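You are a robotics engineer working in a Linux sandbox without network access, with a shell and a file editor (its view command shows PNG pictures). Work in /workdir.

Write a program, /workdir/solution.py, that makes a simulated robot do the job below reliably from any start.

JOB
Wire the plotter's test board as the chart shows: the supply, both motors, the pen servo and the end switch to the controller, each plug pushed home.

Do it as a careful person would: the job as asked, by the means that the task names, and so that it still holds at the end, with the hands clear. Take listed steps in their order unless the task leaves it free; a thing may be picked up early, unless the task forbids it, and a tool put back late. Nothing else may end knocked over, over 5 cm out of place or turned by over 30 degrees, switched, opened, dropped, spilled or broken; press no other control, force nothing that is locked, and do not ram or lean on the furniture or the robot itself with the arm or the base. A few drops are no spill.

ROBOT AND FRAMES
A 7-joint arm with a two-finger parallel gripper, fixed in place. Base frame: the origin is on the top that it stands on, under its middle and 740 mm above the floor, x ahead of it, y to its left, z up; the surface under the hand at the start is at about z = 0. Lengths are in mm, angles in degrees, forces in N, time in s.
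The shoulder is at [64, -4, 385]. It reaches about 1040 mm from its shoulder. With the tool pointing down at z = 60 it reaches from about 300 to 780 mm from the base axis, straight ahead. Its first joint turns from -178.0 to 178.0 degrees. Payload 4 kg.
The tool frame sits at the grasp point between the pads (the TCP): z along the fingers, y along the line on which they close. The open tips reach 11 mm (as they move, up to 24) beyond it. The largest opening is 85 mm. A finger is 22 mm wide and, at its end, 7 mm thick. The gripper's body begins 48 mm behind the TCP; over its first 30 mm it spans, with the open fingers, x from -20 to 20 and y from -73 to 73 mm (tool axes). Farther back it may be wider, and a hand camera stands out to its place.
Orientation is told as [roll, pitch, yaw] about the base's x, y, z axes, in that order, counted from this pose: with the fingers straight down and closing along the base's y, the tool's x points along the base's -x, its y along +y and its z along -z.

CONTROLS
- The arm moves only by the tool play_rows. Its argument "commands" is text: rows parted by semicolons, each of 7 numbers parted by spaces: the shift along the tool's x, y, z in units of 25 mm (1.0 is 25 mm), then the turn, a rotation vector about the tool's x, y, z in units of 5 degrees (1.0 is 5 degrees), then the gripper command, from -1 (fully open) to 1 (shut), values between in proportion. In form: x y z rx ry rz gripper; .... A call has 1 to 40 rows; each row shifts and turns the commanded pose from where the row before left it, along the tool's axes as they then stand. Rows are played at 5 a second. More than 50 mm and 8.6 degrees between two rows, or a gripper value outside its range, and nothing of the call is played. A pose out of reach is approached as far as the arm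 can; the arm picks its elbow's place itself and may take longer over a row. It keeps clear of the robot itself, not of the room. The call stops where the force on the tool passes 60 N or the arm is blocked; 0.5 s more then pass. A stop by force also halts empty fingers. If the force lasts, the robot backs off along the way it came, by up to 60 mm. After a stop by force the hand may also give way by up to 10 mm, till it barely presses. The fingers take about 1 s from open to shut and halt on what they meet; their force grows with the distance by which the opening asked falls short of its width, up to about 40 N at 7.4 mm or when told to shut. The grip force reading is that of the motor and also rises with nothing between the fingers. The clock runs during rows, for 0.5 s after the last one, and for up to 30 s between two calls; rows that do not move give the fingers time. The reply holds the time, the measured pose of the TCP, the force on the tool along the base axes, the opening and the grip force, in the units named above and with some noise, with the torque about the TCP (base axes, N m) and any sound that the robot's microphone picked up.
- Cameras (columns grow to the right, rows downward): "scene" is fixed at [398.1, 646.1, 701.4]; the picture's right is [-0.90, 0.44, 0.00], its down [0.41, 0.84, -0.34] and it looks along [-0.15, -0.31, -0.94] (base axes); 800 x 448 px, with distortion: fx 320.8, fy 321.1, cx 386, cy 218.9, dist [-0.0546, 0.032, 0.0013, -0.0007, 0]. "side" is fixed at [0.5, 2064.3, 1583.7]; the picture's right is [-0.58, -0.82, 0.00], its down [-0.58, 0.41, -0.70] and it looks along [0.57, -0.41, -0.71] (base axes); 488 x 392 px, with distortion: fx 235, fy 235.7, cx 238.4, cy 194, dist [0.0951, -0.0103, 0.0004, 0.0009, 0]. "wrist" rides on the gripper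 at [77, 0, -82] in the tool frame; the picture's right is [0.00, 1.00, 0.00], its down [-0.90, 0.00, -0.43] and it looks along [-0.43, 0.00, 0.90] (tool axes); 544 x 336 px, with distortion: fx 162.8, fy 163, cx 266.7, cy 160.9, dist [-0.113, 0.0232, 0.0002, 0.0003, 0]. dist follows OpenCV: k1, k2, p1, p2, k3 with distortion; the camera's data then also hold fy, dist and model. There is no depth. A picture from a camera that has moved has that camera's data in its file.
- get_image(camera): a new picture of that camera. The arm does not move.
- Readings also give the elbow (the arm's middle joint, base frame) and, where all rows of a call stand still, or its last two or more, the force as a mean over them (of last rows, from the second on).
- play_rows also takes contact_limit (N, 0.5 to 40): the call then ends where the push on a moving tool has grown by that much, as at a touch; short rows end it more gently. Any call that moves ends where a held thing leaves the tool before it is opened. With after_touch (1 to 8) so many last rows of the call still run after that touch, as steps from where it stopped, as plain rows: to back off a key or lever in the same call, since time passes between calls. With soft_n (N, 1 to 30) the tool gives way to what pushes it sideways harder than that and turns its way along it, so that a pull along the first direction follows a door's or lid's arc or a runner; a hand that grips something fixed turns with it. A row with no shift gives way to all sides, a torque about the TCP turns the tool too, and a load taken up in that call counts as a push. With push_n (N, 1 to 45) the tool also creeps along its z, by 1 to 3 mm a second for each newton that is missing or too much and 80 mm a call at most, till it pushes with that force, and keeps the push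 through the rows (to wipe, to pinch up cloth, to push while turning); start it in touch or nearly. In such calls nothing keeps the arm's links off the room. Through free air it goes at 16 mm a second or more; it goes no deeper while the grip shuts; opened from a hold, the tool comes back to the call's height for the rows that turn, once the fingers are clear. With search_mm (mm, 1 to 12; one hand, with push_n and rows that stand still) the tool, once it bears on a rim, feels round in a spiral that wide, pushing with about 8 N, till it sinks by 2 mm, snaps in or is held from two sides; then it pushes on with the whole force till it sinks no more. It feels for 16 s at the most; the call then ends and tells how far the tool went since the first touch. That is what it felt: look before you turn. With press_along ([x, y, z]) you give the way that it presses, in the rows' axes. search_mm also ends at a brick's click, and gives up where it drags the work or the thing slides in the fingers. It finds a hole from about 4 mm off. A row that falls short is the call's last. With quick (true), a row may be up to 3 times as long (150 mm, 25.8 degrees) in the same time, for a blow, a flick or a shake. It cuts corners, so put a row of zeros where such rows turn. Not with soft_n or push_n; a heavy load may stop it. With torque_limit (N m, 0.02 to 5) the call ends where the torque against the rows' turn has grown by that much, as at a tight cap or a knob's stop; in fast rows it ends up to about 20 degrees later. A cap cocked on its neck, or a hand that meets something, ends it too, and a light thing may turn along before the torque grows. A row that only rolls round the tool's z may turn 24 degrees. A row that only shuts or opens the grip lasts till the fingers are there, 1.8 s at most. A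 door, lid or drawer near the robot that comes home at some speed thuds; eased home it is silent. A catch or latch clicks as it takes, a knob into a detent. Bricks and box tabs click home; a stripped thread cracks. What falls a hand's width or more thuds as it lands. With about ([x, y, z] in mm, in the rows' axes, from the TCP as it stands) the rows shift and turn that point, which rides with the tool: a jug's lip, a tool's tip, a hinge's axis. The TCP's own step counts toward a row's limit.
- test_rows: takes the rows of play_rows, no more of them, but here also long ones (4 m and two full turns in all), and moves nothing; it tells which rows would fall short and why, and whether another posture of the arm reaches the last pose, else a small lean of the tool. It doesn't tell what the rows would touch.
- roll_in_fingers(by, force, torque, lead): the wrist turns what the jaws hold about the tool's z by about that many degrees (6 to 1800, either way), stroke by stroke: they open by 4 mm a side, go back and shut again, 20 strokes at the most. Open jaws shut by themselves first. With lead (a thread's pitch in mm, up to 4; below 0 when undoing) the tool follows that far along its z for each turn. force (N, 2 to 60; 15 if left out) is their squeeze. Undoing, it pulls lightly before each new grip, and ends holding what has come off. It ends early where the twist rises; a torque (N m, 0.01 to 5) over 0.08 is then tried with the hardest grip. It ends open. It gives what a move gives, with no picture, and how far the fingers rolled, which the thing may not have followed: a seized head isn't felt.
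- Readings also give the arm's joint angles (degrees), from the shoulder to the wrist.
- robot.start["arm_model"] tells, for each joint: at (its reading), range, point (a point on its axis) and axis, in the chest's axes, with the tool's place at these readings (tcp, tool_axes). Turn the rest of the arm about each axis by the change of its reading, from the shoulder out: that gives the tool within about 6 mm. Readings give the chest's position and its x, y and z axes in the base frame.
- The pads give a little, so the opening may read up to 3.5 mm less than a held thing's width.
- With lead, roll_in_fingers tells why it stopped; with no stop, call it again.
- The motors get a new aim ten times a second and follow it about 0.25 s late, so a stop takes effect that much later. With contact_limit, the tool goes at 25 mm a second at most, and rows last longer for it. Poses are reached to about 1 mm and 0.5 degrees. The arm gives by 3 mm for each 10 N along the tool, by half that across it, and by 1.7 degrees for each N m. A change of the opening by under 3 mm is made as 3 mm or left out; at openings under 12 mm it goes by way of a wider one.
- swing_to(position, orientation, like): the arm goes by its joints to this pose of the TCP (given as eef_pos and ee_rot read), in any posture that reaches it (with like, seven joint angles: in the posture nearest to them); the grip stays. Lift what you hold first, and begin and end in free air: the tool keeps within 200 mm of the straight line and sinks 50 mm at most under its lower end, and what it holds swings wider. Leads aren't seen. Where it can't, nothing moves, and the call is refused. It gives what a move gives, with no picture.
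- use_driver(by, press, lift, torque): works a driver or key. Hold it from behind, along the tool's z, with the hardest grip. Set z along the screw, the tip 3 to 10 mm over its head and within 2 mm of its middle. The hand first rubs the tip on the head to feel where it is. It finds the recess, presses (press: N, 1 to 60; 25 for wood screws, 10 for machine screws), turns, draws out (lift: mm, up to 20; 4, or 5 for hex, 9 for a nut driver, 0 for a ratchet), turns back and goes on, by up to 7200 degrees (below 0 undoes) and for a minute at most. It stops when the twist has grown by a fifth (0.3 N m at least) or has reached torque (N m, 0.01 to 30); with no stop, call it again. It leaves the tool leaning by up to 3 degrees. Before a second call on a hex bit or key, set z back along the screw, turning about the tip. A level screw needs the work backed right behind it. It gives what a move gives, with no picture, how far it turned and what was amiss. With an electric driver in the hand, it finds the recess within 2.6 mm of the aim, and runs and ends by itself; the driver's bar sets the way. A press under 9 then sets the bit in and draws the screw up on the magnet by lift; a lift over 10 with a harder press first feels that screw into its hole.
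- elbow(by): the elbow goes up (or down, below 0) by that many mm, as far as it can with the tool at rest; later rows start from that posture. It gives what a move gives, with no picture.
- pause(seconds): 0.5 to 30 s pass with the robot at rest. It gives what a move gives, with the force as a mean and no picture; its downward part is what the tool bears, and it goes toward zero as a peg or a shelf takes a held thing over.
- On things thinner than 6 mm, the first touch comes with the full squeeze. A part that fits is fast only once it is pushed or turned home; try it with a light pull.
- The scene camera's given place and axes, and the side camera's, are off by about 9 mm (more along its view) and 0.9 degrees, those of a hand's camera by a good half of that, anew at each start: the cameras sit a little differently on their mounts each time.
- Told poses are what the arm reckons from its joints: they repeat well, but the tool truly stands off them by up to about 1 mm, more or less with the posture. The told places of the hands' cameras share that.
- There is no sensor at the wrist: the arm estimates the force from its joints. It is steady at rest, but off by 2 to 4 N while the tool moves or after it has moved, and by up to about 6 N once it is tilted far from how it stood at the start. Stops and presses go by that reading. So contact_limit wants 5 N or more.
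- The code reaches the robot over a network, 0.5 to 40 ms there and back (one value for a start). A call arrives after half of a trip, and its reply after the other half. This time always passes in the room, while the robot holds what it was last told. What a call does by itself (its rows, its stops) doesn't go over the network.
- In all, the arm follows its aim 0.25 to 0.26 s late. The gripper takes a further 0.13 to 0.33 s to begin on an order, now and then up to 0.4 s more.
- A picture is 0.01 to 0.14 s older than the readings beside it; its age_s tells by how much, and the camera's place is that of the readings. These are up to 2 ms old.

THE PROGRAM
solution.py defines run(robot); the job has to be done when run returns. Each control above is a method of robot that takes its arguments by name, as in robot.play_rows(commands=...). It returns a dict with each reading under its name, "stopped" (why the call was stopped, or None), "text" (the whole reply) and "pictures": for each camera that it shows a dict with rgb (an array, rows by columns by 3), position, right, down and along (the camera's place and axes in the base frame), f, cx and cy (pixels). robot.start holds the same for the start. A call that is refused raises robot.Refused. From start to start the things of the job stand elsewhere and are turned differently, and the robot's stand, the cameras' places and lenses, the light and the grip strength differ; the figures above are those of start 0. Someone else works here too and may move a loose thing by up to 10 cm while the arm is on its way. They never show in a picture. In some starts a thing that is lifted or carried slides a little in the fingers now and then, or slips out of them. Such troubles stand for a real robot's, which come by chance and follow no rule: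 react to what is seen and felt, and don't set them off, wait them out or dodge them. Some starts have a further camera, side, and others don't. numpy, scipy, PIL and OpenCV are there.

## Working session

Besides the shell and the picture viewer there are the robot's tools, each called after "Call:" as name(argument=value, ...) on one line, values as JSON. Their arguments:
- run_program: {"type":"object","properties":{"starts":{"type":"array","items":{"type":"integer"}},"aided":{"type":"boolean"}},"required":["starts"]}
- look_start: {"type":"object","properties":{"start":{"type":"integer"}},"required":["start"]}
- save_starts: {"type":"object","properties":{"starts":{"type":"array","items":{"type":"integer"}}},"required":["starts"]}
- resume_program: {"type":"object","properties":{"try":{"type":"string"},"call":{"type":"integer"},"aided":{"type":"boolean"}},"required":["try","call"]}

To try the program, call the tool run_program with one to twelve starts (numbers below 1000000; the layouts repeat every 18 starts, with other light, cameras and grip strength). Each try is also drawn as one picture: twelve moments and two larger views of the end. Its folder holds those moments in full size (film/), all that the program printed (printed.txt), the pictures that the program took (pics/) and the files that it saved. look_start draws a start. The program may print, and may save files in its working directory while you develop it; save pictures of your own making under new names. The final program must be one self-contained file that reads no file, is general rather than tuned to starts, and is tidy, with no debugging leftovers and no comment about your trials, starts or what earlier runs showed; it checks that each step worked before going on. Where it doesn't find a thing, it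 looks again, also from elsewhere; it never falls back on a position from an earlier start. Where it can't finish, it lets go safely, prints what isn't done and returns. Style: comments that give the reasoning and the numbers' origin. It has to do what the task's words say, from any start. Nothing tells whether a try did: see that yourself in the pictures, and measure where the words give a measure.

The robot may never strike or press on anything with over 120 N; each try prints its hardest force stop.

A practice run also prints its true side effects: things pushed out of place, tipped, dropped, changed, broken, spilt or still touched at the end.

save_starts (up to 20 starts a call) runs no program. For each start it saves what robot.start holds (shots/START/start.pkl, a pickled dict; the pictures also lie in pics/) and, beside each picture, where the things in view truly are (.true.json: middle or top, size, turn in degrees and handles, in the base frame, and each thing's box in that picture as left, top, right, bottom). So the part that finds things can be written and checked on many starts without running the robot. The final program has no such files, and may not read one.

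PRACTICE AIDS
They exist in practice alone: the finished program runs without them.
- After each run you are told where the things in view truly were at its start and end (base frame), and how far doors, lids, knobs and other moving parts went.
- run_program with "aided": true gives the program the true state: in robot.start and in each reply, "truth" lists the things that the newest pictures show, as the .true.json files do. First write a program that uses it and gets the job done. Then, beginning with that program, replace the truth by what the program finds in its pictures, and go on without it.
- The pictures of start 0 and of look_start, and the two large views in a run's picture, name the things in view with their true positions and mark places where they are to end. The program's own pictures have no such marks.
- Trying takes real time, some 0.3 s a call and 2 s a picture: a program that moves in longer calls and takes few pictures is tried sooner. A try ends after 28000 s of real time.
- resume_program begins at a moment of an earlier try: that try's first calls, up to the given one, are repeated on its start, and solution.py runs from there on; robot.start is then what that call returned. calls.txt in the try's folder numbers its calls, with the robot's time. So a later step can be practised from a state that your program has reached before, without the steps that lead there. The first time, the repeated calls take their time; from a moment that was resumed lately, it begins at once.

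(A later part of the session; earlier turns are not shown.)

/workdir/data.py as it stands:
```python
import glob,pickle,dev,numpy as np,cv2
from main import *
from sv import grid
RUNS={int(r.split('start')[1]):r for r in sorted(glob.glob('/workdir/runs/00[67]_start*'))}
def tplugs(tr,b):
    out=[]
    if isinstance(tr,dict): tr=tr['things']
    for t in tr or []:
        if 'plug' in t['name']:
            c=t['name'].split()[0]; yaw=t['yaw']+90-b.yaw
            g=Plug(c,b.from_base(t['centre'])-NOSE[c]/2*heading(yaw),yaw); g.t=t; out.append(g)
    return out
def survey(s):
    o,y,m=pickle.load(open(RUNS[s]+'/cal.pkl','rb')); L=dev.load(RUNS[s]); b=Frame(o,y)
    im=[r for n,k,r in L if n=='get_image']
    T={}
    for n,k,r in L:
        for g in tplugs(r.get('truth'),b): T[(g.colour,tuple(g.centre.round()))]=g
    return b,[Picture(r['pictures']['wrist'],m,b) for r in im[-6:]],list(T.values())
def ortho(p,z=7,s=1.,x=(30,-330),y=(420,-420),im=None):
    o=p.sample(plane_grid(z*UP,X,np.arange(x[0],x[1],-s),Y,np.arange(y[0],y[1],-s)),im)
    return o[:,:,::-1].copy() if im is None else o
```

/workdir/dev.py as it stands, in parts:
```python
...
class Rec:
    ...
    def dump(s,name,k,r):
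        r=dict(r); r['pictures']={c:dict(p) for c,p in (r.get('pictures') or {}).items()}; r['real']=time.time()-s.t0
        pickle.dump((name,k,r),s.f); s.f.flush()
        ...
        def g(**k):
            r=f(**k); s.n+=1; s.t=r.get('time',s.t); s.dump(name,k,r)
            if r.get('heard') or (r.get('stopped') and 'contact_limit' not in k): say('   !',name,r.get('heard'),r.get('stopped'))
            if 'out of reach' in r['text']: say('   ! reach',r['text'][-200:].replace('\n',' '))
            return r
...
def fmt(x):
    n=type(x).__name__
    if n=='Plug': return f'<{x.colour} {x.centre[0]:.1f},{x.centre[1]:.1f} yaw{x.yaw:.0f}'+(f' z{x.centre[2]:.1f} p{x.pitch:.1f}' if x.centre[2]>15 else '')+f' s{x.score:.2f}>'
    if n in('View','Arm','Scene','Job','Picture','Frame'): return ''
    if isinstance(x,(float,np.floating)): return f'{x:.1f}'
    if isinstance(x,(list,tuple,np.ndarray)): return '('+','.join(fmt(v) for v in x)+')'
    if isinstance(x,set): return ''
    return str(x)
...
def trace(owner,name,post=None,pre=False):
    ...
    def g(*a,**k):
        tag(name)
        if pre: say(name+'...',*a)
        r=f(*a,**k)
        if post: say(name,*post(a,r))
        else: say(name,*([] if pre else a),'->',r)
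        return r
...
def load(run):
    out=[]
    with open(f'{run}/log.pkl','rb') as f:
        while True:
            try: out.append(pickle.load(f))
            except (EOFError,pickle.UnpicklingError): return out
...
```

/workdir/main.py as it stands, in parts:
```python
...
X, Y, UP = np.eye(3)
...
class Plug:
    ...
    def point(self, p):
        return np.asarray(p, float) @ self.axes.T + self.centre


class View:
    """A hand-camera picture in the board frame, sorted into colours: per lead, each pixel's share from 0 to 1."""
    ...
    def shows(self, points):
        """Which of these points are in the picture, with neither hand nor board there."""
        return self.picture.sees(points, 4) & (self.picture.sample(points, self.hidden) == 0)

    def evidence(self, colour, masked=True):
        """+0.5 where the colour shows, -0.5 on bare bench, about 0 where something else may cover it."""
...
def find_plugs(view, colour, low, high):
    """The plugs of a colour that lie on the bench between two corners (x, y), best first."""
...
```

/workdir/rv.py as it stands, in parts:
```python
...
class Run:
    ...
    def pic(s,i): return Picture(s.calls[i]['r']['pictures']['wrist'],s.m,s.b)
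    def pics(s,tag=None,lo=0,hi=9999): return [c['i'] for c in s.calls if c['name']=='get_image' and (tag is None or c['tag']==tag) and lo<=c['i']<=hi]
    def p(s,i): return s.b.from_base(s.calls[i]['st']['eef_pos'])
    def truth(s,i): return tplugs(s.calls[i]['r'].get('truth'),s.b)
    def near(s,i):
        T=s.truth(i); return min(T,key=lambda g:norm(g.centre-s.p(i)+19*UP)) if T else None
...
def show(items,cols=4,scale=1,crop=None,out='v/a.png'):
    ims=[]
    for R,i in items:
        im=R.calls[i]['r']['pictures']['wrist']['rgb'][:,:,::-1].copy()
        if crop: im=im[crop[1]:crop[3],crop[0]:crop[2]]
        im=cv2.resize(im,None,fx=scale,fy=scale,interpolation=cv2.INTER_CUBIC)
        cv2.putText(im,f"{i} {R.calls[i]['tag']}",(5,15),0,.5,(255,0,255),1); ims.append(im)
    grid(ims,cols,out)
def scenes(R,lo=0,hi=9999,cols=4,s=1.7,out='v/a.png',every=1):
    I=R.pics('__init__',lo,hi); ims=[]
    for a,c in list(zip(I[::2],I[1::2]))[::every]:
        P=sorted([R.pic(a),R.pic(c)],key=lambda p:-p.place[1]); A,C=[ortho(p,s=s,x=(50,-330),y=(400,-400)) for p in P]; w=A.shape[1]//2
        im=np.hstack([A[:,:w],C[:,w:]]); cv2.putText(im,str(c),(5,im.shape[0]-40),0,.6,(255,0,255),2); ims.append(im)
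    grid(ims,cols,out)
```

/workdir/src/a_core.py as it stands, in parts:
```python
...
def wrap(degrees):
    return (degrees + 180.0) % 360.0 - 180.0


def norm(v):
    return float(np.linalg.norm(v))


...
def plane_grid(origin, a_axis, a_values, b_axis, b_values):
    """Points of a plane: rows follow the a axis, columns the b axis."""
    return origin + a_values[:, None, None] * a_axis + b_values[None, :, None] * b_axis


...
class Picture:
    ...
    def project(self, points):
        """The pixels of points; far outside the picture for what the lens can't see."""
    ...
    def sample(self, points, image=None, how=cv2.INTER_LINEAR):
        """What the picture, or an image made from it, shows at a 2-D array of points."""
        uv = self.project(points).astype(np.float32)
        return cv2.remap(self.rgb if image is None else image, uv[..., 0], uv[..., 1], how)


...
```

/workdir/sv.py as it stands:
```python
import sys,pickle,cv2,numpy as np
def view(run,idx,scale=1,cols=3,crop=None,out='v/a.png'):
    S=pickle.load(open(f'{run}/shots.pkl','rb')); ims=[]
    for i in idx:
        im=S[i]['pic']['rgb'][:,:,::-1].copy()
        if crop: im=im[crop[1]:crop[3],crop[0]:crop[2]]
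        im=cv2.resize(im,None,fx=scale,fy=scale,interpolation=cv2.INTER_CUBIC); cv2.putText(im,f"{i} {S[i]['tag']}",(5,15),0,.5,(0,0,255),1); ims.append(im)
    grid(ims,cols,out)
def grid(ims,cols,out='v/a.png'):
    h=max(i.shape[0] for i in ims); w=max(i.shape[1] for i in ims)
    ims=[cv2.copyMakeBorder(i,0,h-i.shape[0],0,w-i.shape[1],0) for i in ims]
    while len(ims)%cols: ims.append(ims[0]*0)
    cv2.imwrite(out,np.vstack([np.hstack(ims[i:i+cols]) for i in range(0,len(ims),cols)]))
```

```bash
cd /workdir && cat > summ.py <<'EOF'
"one line of events per run"
import sys,re,glob
for run in sorted(sum((glob.glob(f'runs/{a}*') for a in sys.argv[1:]),[]),key=lambda r:(r[:8],int(r.split('start')[1]))):
    out=[]; cur=''
    for l in open(run+'/trace.txt'):
        m=re.match(r'\[(\d+) (\d+)s\]\s+(\S+) ?(.*)',l); n,t,f,rest=m.groups()
        if f=='choose':
            if rest.startswith('None'): out.append(f'NONE@{n}'); continue
            c=rest[2:rest.index(' ')]; name=rest.split('>,')[1].split(',')[0]; cur={'black':'K','blue':'B','green':'G','red':'R','orange':'O'}[c]+('p' if name=='None' else ''); k=0; n0=n
        elif f=='hover_over':
            if rest.endswith('None'): cur+='[unseen]'
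            elif k: cur+='h'
            k+=1; g=rest.split(')')[0][1:]
        elif f=='pick':
            if g!='0,0,0': cur+=f'({g})'
            w=rest.split(')')[0][1:].split(',')
            if float(w[1]): cur+='~'
            if ' None' in rest: cur+='[empty]'
        elif f=='push': cur+='.'
        elif f=='rock': cur+='r'
        elif f=='insert': cur+='+' if rest.endswith('True') else '[FAIL]'
        elif f=='put_down': cur+='v' if rest=='True' else '[lost]'
        elif f=='!' and 'snap' not in rest: cur+='{'+rest[10:40]+'}'
        elif f=='act': out.append(cur+('' if rest=='True' and '{' not in cur and 'r' not in cur else f'@{n0}'))
        elif f in('audit','reseat','tug','search'): out.append(f'<{f} {rest[:60]}>@{n}')
    print(run[5:],t+'s',' '.join(out))
EOF
python3 summ.py 012; tail -4 runs/012_start2/trace.txt | cut -c1-200;  tail -4 runs/012_start11/trace.txt | cut -c1-200; python3 -c "
from rv import *
A,B=Run('012_start2'),Run('012_start11')
show([(A,i) for i in A.pics()[-3:-1]]+[(B,i) for i in B.pics()[-3:-1]],2,1.3)"
```

```text
012_start0 762s Gpv Kpv Kpv B.+ B.+ Gpv G.+ G(0,-8,0).+ Opv R{der); short by 8.0 mm and 0.0 }{er); short by 18.0 mm and 1.0 }{der); short by 4.0 mm and 0.0 }~[empty]@247 Rh~[empty]@260 Opv O.+ O~.r+@327 R~.+ R.+ Kpv K~.+ K(0,4,0)[FAIL]v@470 K(0,4,0).+
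012_start1 637s Kpv Kpv Bp(0,-7,0)v G(0,-20,0).+ G.+ Kp~v O(0,-16,0).+ O.+ R.+ R.+ Kpv K.+ K.+ Bpv B.+ B(0,-4,0)~.+
012_start2 508s Kpv Kpv G(0,-4,0).+ G.r+@92 B.+ B.+ O.+ O~.+ R(-20,12,0).+ R(0,-16,0).r+@257 Khh@286 Khh@297 Khh@308 Khh@319 Khh~[empty]@330
012_start3 655s Bpv Kpv Kpv Kpv G(0,-12,0).+ G.+ Kpv O.+ O.+ Bpv B.+ B.+ R.+ R(0,-8,0).+ Kpv K.+ K.+
012_start4 652s Kp~v Kpv Gpv B.+ B.+ Gpv G.+ G(0,-16,0)~[empty]@191 G(0,-16,0)~.+ O(0,-8,0).r+@232 O.+ R.+ R.+ Kpv Kpv K.+ K~.+
012_start6 800s Bpv Bpv Bpv Bpv Bpv Kpv Kpv G.+ G.r+@209 Kph~v B.+ B~.+ Kpv O.+ O.r+@368 R(-20,16,0).+ R(20,-14,0)v R.r+@448 Kpv K.+ K(0,4,0).+
012_start7 708s Kpv Bpv G(0,-8,0).+ G.+ Kpv O.+ O.+ Bpv B.+ B.+ R(-20,16,0).+ R.+ K.+ K(0,4,0)~[FAIL]v@363 K(0,4,0)~[FAIL]v@390 K(0,4,0)~[empty]@417 Khh(0,4,0)~[FAIL]v@432 K(0,4,0).+
012_start11 492s Kpv Kpv Bpv G.+ G.+ O.+ O.+ Bpv B.+ B.+ R(0,4,0).+ R(0,-12,0).+ NONE@334
012_start13 646s Kpv Kp~v Bpv Bpv G(0,-12,0).+ G.+ O(0,-8,0).+ O.+ R.+ R.+ Kpv K.r+@303 K.+ Bpv B.+ B~.+
012_start15 727s Kpv Kpv Gpv G.+ G.+ B.+ B.+ Kpv O.+ O~.r+@249 R(0,0,20)[empty]@279 R(0,0,20)v R.+ R(0,-28,0)v R.+ Kpv K(0,4,0).+ K(0,21,0)v K.r+@472
[336 499s] hover_over (0,0,0) <black -164.0,-162.5 yaw-14 s0.92>
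[340 504s] touch_down 13.8
[343 508s] pick (23.0,-30.0) None w 23.2
[343 508s] act False
[329 486s] act True
[334 492s] __init__
[334 492s] order (black)
[334 492s] choose None
```

View /workdir/v/a.png

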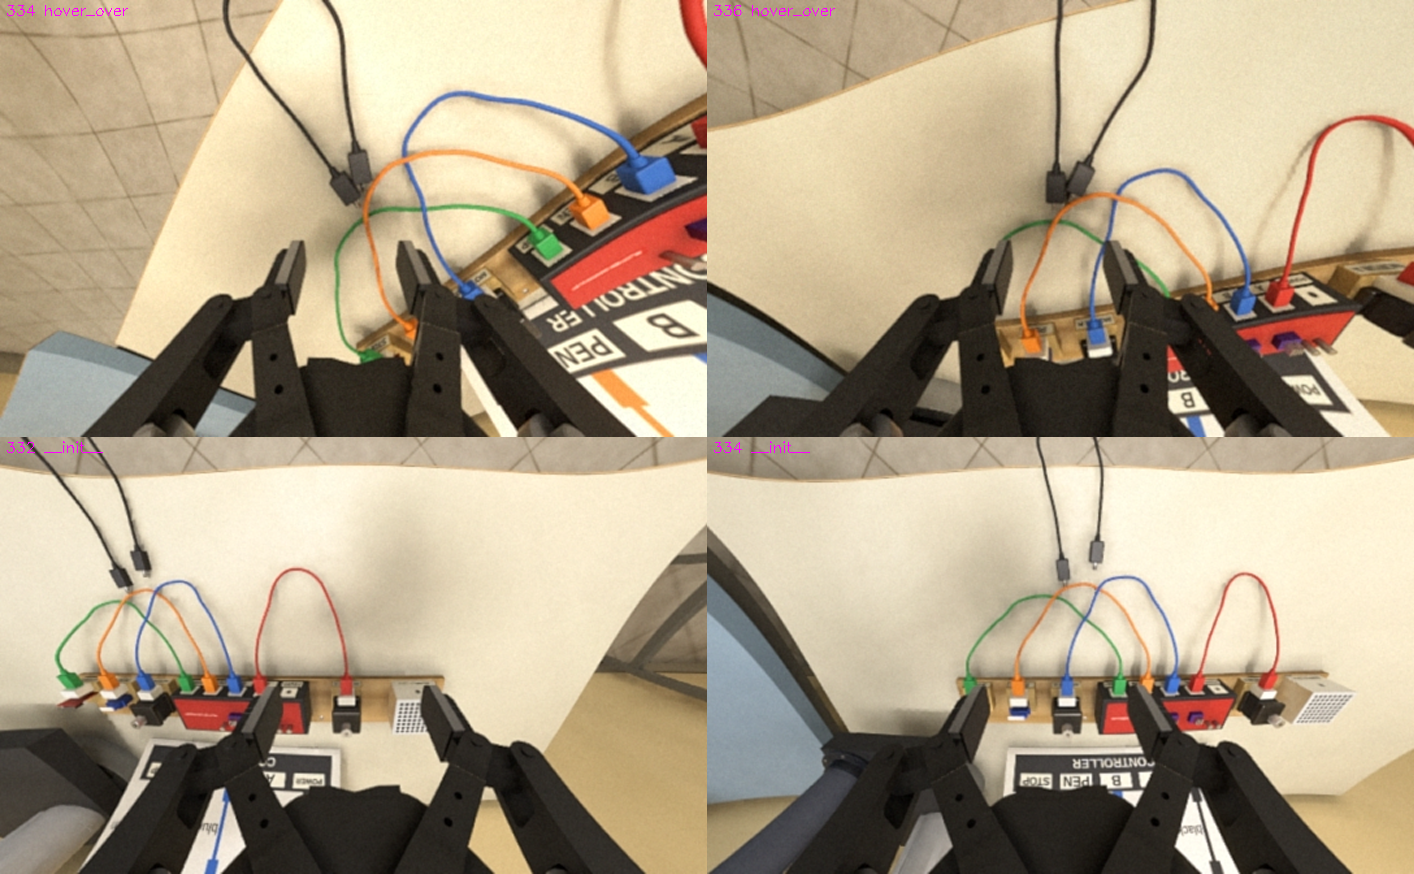

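```bash
cd /workdir && sed -n '/^\[28[0-9]/,/^\[30[0-9]/p' runs/012_start2/trace.txt | cut -c1-170; echo; awk -F'[][ ]' '$2>=247 && $2<=275' runs/012_start0/trace.txt | grep -v __init__ | cut -c1-190; echo; awk -F'[][ ]' '$2>=363 && $2<=490' runs/012_start7/trace.txt | grep -vE "__init__|order|touch|act|put_down" | cut -c1-150;  awk -F'[][ ]' '$2>=470 && $2<=490' runs/012_start0/trace.txt | grep -E "fit_held|pick"; python3 -c "
from rv import *
A,B=Run('012_start7'),Run('012_start0')
show([(A,i) for i in A.pics('insert')[-5:]]+[(B,i) for i in B.pics('insert')[-3:]],4,1.7,(160,110,380,300))
for i in A.pics('insert')[-5:]: print(i,dev.fmt(A.near(i).centre-A.p(i)),A.near(i).t['tilt'],A.near(i).t['foot_top_z'],A.calls[i]['st']['gripper_width'])
"
```

```text
[281 417s] act True
[286 423s] __init__ <black -161.2,-159.0 yaw-49 s0.46>
[286 423s] order (black)
[286 423s] choose (<black -161.2,-159.0 yaw-49 s0.46>,controller POWER,None,())
[288 426s] hover_over (0,0,0) <black -164.0,-162.2 yaw-14 s0.91>
[290 429s] hover_over (0,0,0) <black -161.0,-159.2 yaw-50 s0.89>
[292 432s] hover_over (0,0,0) <black -164.2,-161.8 yaw-13 s0.93>
[292 432s] act False
[297 439s] __init__ <black -160.2,-159.0 yaw-48 s0.47>
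[297 439s] order (black)
[297 439s] choose (<black -160.2,-159.0 yaw-48 s0.47>,controller POWER,None,())
[299 443s] hover_over (0,0,0) <black -164.0,-161.2 yaw-12 s0.91>
[301 446s] hover_over (0,0,0) <black -161.0,-159.2 yaw-50 s0.91>

[247 363s] order (red,orange,black)
[247 363s] choose (<red -205.8,141.2 yaw-42 s0.71>,controller A,None,())
[249 368s] hover_over (0,0,0) <red -204.0,140.7 yaw-40 s0.87>
[250 370s]    ! reach houlder); short by 8.0 mm and 0.0 degrees) joints allow a turn about the tool's z of: [190.0, -160.0] chest position: [0.2, -0.1, 384.8] chest axes: [[1.0, 0.0, 0.0], [
[251 372s]    ! reach oulder); short by 18.0 mm and 1.0 degrees) joints allow a turn about the tool's z of: [190.0, -160.0] chest position: [0.2, -0.1, 384.8] chest axes: [[1.0, 0.0, 0.0], [
[252 374s]    ! reach houlder); short by 4.0 mm and 0.0 degrees) joints allow a turn about the tool's z of: [190.0, -160.0] chest position: [0.2, -0.1, 384.8] chest axes: [[1.0, 0.0, 0.0], [
[253 375s] touch_down 16.6
[256 379s] pick (23.0,-45.0) None w 23.1
[256 379s] act False
[260 384s] order (red,orange,black)
[260 384s] choose (<red -203.0,143.1 yaw-179 s0.79>,controller A,None,())
[262 392s] hover_over (0,0,0) <red -204.8,141.1 yaw-40 s0.87>
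[264 397s] hover_over (0,0,0) <red -204.5,141.1 yaw-40 s0.87>
[268 403s] touch_down -0.1
[273 411s] pick (23.0,45.0) None w 22.8
[273 411s] act False

[363 517s] choose (<black -163.5,-96.2 yaw-99 s0.81>,supply,None,())
[365 521s] hover_over (0,4,0) <black -163.8,-98.8 yaw-100 s0.92>
[373 532s] pick (23.0,-16.0) (black,(0,4,0),(-3.3,-0.0,19.0)) w 12.8
[376 538s] fit_held <black -33.9,269.2 yaw-0 z42.9 p-0.1 s0.96> shift (2.0,0.3,0.0)
[376 538s] insert supply False
[376 538s] spot_for <black -182.0,42.0 yaw0 s0.00>
[379 542s] spot_for <black -182.0,42.0 yaw0 s0.00>
[390 557s] choose (<black -176.2,40.2 yaw-3 s0.89>,supply,None,())
[392 560s] hover_over (0,4,0) <black -174.0,41.2 yaw-3 s0.93>
[400 571s] pick (23.0,30.0) (black,(0,4,0),(-3.9,-0.0,19.3)) w 20.3
[403 576s] fit_held <black -34.4,269.1 yaw-0 z42.8 p0.2 s0.92> shift (1.6,0.3,-0.0)
[403 576s] insert supply False
[403 576s] spot_for <black -175.0,42.0 yaw0 s0.00>
[406 580s] spot_for <black -175.0,42.0 yaw0 s0.00>
[417 595s] choose (<black -170.8,51.8 yaw40 s0.90>,supply,None,())
[419 599s] hover_over (0,4,0) <black -171.0,51.5 yaw38 s0.92>
[428 614s] pick (23.0,-45.0) None w 22.7
[432 619s] choose (<black -154.2,68.1 yaw38 s0.88>,supply,None,())
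[434 623s] hover_over (0,4,0) <black -158.8,69.1 yaw-93 s0.71>
[436 628s] hover_over (0,4,0) <black -153.2,67.3 yaw35 s0.89>
[438 634s] hover_over (0,4,0) <black -153.5,68.3 yaw23 s0.84>
[446 646s] pick (23.0,-16.0) (black,(0,4,0),(-3.7,-0.0,21.5)) w 16.3
[449 651s] fit_held <black -25.5,267.1 yaw0 z43.2 p-0.1 s0.75> shift (14.0,-2.6,0.0)
[449 651s] insert supply False
[449 651s] spot_for <black -147.0,42.0 yaw0 s0.00>
[452 656s] spot_for <black -161.0,42.0 yaw0 s0.00>
[463 671s] choose (<black -145.0,48.9 yaw32 s0.89>,supply,None,())
[465 675s] hover_over (0,4,0) <black -143.8,50.6 yaw35 s0.95>
[473 687s] pick (28.0,0.0) (black,(0,4,0),(-3.4,-0.0,20.0)) w 16.0
[476 691s] fit_held <black -36.1,270.2 yaw0 z41.8 p0.1 s0.95> shift (1.0,0.5,-0.0)
[485 703s]    ! play_rows snap None
[485 703s] push 22.0 x (10.0,0.2,0.0) F (-14.1,5.6,-2.1)
[486 705s] insert supply True
[480 707s] pick (28.0,0.0) (black,(0,4,0),(-3.8,0.0,19.3)) w 16.0
[483 710s] fit_held <black -23.8,268.9 yaw-0 z42.1 p0.1 s0.96> shift (11.8,-0.1,-0.0)
347 (3.2,0.2,-18.6) 90 [34.0, 48.0] 16.0
376 (1.7,3.8,-12.1) 94 [40.0, 59.0] 13.1
403 (1.2,1.3,-15.3) 90 [36.0, 57.0] 20.3
449 (19.9,2.6,-18.7) 89 [38.0, 53.0] 16.3
476 (2.8,1.4,-19.7) 89 [35.0, 50.0] 16.0
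```

View /workdir/v/a.png

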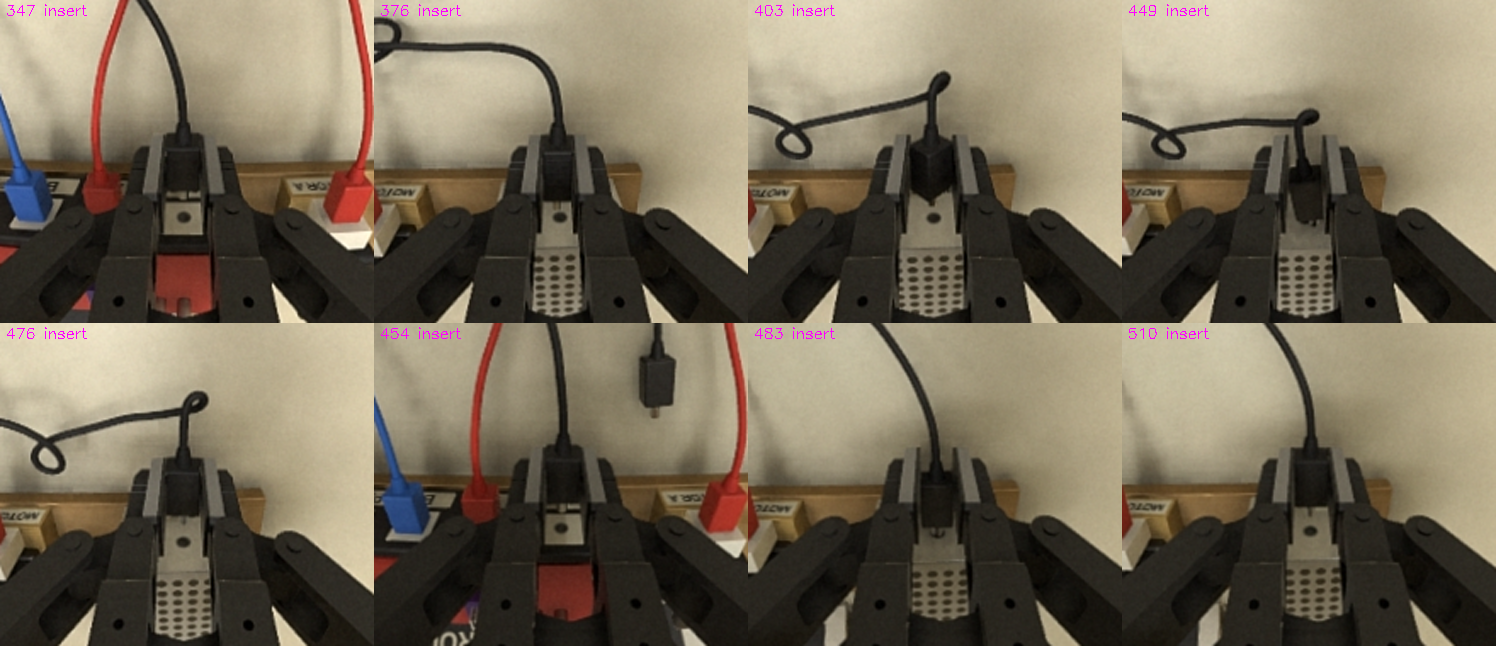

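```bash
cd /workdir && python3 -c "
from rv import *
scenes(Run('012_start7'),lo=310,cols=3,s=1.5,out='v/a.png')
R=Run('012_start7')
for i in list(range(336,364))+list(range(366,386)):
    c=R.calls[i]
    if c['name']=='play_rows':
        print(i,c['tag'],dev.fmt(R.p(i)),round(wrap(c['r']['ee_rot'][2]-R.b.yaw)),c['r']['gripper_width'],[(dev.fmt(g.centre.round()),g.t['tilt'],g.t['foot_top_z'],round(g.yaw)) for g in R.truth(i) if g.colour=='black' and (g.centre[2]<30 or i>360 and g.centre[1]!=80 and abs(g.centre[1]-80)>3)])
" | cut -c1-150 | awk 'NR%2==1'
```

```text
337 pick (-169.7,-166.8,69.6) 10 28.0 [('(-188.0,-132.0,7.0)', 90, [0.0, 13.0], -2), ('(-166.0,-167.0,7.0)', 90, [0.0, 13.0], 11)]
339 touch_down (-168.8,-167.1,23.8) 10 28.0 [('(-188.0,-132.0,7.0)', 90, [0.0, 13.0], -2), ('(-166.0,-167.0,7.0)', 90, [0.0, 13.0], 11)]
341 touch_down (-168.8,-167.5,25.4) 10 28.0 [('(-188.0,-132.0,7.0)', 90, [0.0, 13.0], -2), ('(-166.0,-167.0,7.0)', 90, [0.0, 13.0], 11)]
343 touch_down (-168.9,-167.5,50.2) 10 16.0 [('(-187.0,-132.0,7.0)', 90, [0.0, 13.0], -3)]
345 insert (-46.2,80.6,103.6) 0 16.0 [('(-163.0,-97.0,10.0)', 89, [0.0, 21.0], -98)]
348 fit_held (-28.3,80.3,61.2) 0 16.0 [('(-163.0,-97.0,10.0)', 90, [0.0, 20.0], -98)]
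350 fit_held (-28.6,81.0,60.9) 0 16.0 [('(-163.0,-97.0,10.0)', 89, [0.0, 21.0], -97)]
353 push (-19.6,80.3,60.9) 0 16.0 [('(-163.0,-97.0,10.0)', 90, [0.0, 20.0], -98)]
355 push (-14.6,80.4,60.9) 0 16.0 [('(-163.0,-97.0,10.0)', 90, [0.0, 20.0], -98)]
357 push (-14.3,80.4,60.5) 0 26.9 [('(-163.0,-97.0,10.0)', 89, [0.0, 21.0], -98)]
359 __init__ (-13.8,80.6,104.7) 0 26.9 [('(-163.0,-97.0,10.0)', 89, [0.0, 21.0], -98)]
362 __init__ (-110.5,-169.8,200.7) 0 84.8 [('(-163.0,-97.0,10.0)', 89, [0.0, 21.0], -98)]
367 touch_down (-161.2,-81.4,39.8) -100 22.7 [('(-163.0,-97.0,10.0)', 89, [0.0, 21.0], -98)]
369 touch_down (-160.0,-81.2,25.7) -100 22.7 [('(-157.0,-100.0,13.0)', 94, [3.0, 22.0], -161)]
371 touch_down (-163.5,-96.8,25.7) -100 12.8 [('(-160.0,-102.0,13.0)', 94, [4.0, 22.0], 164)]
373 touch_down (-163.8,-99.1,106.1) -100 12.8 [('(-161.0,-104.0,94.0)', 94, [84.0, 103.0], 162)]
375 insert (-37.7,268.3,62.2) 0 13.1 [('(-36.0,272.0,50.0)', 94, [40.0, 59.0], -57)]
378 spot_for (-183.4,42.5,105.3) 0 13.1 [('(-179.0,47.0,93.0)', 94, [83.0, 102.0], -96)]
381 touch_down (-182.0,41.7,38.9) 0 12.8 [('(-178.0,47.0,27.0)', 94, [17.0, 36.0], -95)]
383 touch_down (-184.4,42.0,26.5) 0 12.8 [('(-180.0,47.0,14.0)', 94, [5.0, 23.0], -94)]
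385 touch_down (-181.7,41.9,61.0) 0 26.9 [('(-176.0,41.0,10.0)', 90, [0.0, 21.0], -4)]
```

View /workdir/v/a.png

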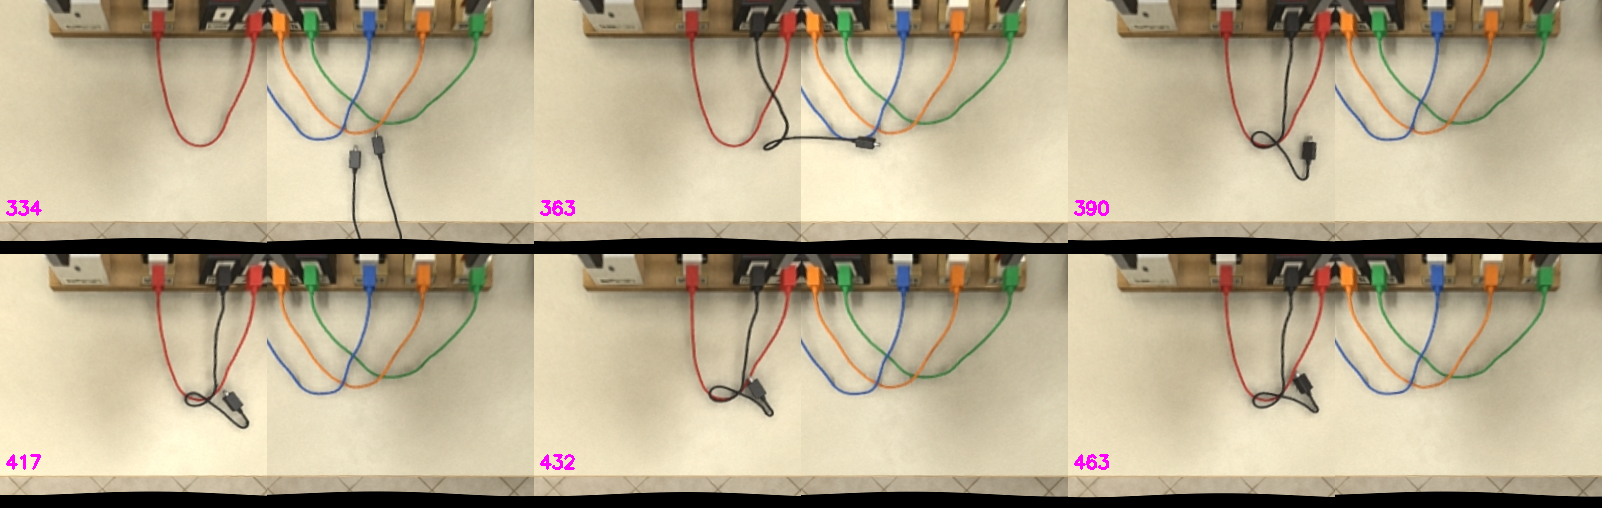

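```bash
cd /workdir && cat > mkset.py <<'EOF'
"pictures with truth from aided runs"
from rv import *
import glob,pickle
out=[]
for run in sorted(sum((glob.glob(f'runs/{a}*') for a in sys.argv[2:]),[])):
    R=Run(run)
    for i in R.pics():
        c=R.calls[i]
        if c['tag'] in('__init__','hover_over'):
            out.append(dict(run=run[5:],i=i,tag=c['tag'],pic=R.pic(i),w=85. if c['tag']=='__init__' else 56.,T=R.truth(i)))
pickle.dump(out,open(sys.argv[1],'wb')); print(len(out))
EOF
python3 mkset.py set1.pkl 012 009 && cat > t4.py <<'EOF'
from rv import *
import pickle,collections
S=pickle.load(open('set1.pkl','rb')); D=collections.defaultdict(list); SH=collections.defaultdict(list)
for d in S[::2]:
    p=d['pic']; v=View(p,d['w'])
    bench = plane_grid(0, X, np.arange(-220.0, -10, 4), Y, np.arange(-400.0, 400, 4))
    grey=np.median(p.sample(bench)[v.shows(bench)],0).astype(np.float32)
    val=(cv2.GaussianBlur(p.rgb.astype(np.float32),(0,0),.5)/grey).max(2)
    around = cv2.morphologyEx(np.minimum(val, 1.15), cv2.MORPH_CLOSE, np.ones((41, 41), np.uint8)); rel=val/np.maximum(around,.5)
    for g in d['T']:
        if g.centre[2]>9 or not v.shows(g.centre[None,None]).all() or abs(g.centre[1]-p.place[1])>200: continue
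        if g.colour=='black':
            D[d['run']].append(np.median(p.sample(g.point(plane_grid(6.5*UP,X,np.arange(-8.,9,2),Y,np.arange(-4.,5,2))),rel)))
        else:
            if min(norm(g.centre-h.centre) for h in d['T'] if h is not g)>45:
                SH[d['run']].append(min(np.median(p.sample(g.point(plane_grid(-6.5*UP+s*15*Y,X,np.arange(-8.,9,2),Y,np.arange(-1.,2,1))),rel)) for s in(1,-1)))
for k in D: print(k,'black',np.percentile(D[k],[0,50,90,100]).round(2),'shadow',np.percentile(SH[k],[2,10,50]).round(2))
EOF
python3 t4.py
```

```text
763
009_start1 black [0.26 0.37 0.5  0.56] shadow [0.74 0.76 0.82]
009_start10 black [0.28 0.4  0.45 0.46] shadow [0.69 0.74 0.79]
009_start11 black [0.32 0.51 0.57 0.57] shadow [0.72 0.74 0.81]
009_start13 black [0.29 0.39 0.42 0.43] shadow [0.72 0.77 0.82]
009_start15 black [0.3  0.51 0.6  0.62] shadow [0.63 0.71 0.77]
009_start6 black [0.3  0.38 0.51 0.57] shadow [0.72 0.77 0.81]
012_start0 black [0.23 0.31 0.5  0.5 ] shadow [0.59 0.72 0.79]
012_start1 black [0.24 0.36 0.49 0.5 ] shadow [0.63 0.74 0.82]
012_start11 black [0.29 0.51 0.56 0.6 ] shadow [0.7  0.75 0.81]
012_start13 black [0.31 0.37 0.43 0.45] shadow [0.65 0.76 0.82]
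012_start15 black [0.27 0.42 0.54 0.57] shadow [0.69 0.7  0.76]
012_start2 black [0.28 0.5  0.59 0.6 ] shadow [0.55 0.71 0.82]
012_start3 black [0.3  0.38 0.52 0.62] shadow [0.75 0.77 0.81]
012_start4 black [0.3  0.36 0.51 0.51] shadow [0.75 0.76 0.8 ]
012_start6 black [0.27 0.38 0.53 0.55] shadow [0.71 0.75 0.81]
012_start7 black [0.32 0.44 0.56 0.57] shadow [0.71 0.74 0.8 ]
```

```bash
cd /workdir && cat >> rv.py <<'EOF'
def overlay(p,w,colour,near,T=(),r=60,z=4):
    v=View(p,w); c=p.project(near).astype(int); F=find_plugs(v,colour,near[:2]-40,near[:2]+40)
    x0,y0=np.clip(c-r,0,[544-2*r,336-2*r]); cut=np.s_[y0:y0+2*r,x0:x0+2*r]
    a=cv2.resize(p.rgb[cut][:,:,::-1],None,fx=z,fy=z,interpolation=cv2.INTER_CUBIC); b=cv2.resize(np.dstack([(v.evidence(colour)[cut]+.5)*180]*3).clip(0,255).astype(np.uint8),None,fx=z,fy=z,interpolation=cv2.INTER_NEAREST)
    for G,col in((F,(255,0,255)),(T,(0,255,255))):
        for g in G:
            uv=((p.project(g.point([[-13,-8,6.5],[13,-8,6.5],[20,0,6.5],[13,8,6.5],[-13,8,6.5]]))-[x0,y0]+.5)*z).astype(np.int32); cv2.polylines(b,[uv],True,col,1)
    return [a,b],F
EOF
python3 -c "
from rv import *
R=Run('012_start2'); ims=[]
for i in (286,288,290):
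    T=[g for g in R.truth(i) if g.colour=='black']
    a,F=overlay(R.pic(i),85. if i==286 else 56.,'black',T[0].centre,T,r=45,z=3); ims+=a; print(dev.fmt(T),dev.fmt(F))
grid(ims,6)"
```

```text
(<black -169.0,-140.3 yaw-37 s0.00>,<black -166.2,-162.3 yaw-16 s0.00>) (<black -161.3,-159.0 yaw-49 s0.46>)
(<black -169.0,-140.3 yaw-37 s0.00>,<black -166.2,-162.3 yaw-16 s0.00>) (<black -164.3,-161.8 yaw-13 s0.90>,<black -167.3,-141.8 yaw-37 s0.52>)
(<black -169.0,-140.3 yaw-37 s0.00>,<black -166.2,-162.3 yaw-16 s0.00>) (<black -161.0,-159.3 yaw-50 s0.89>)
```

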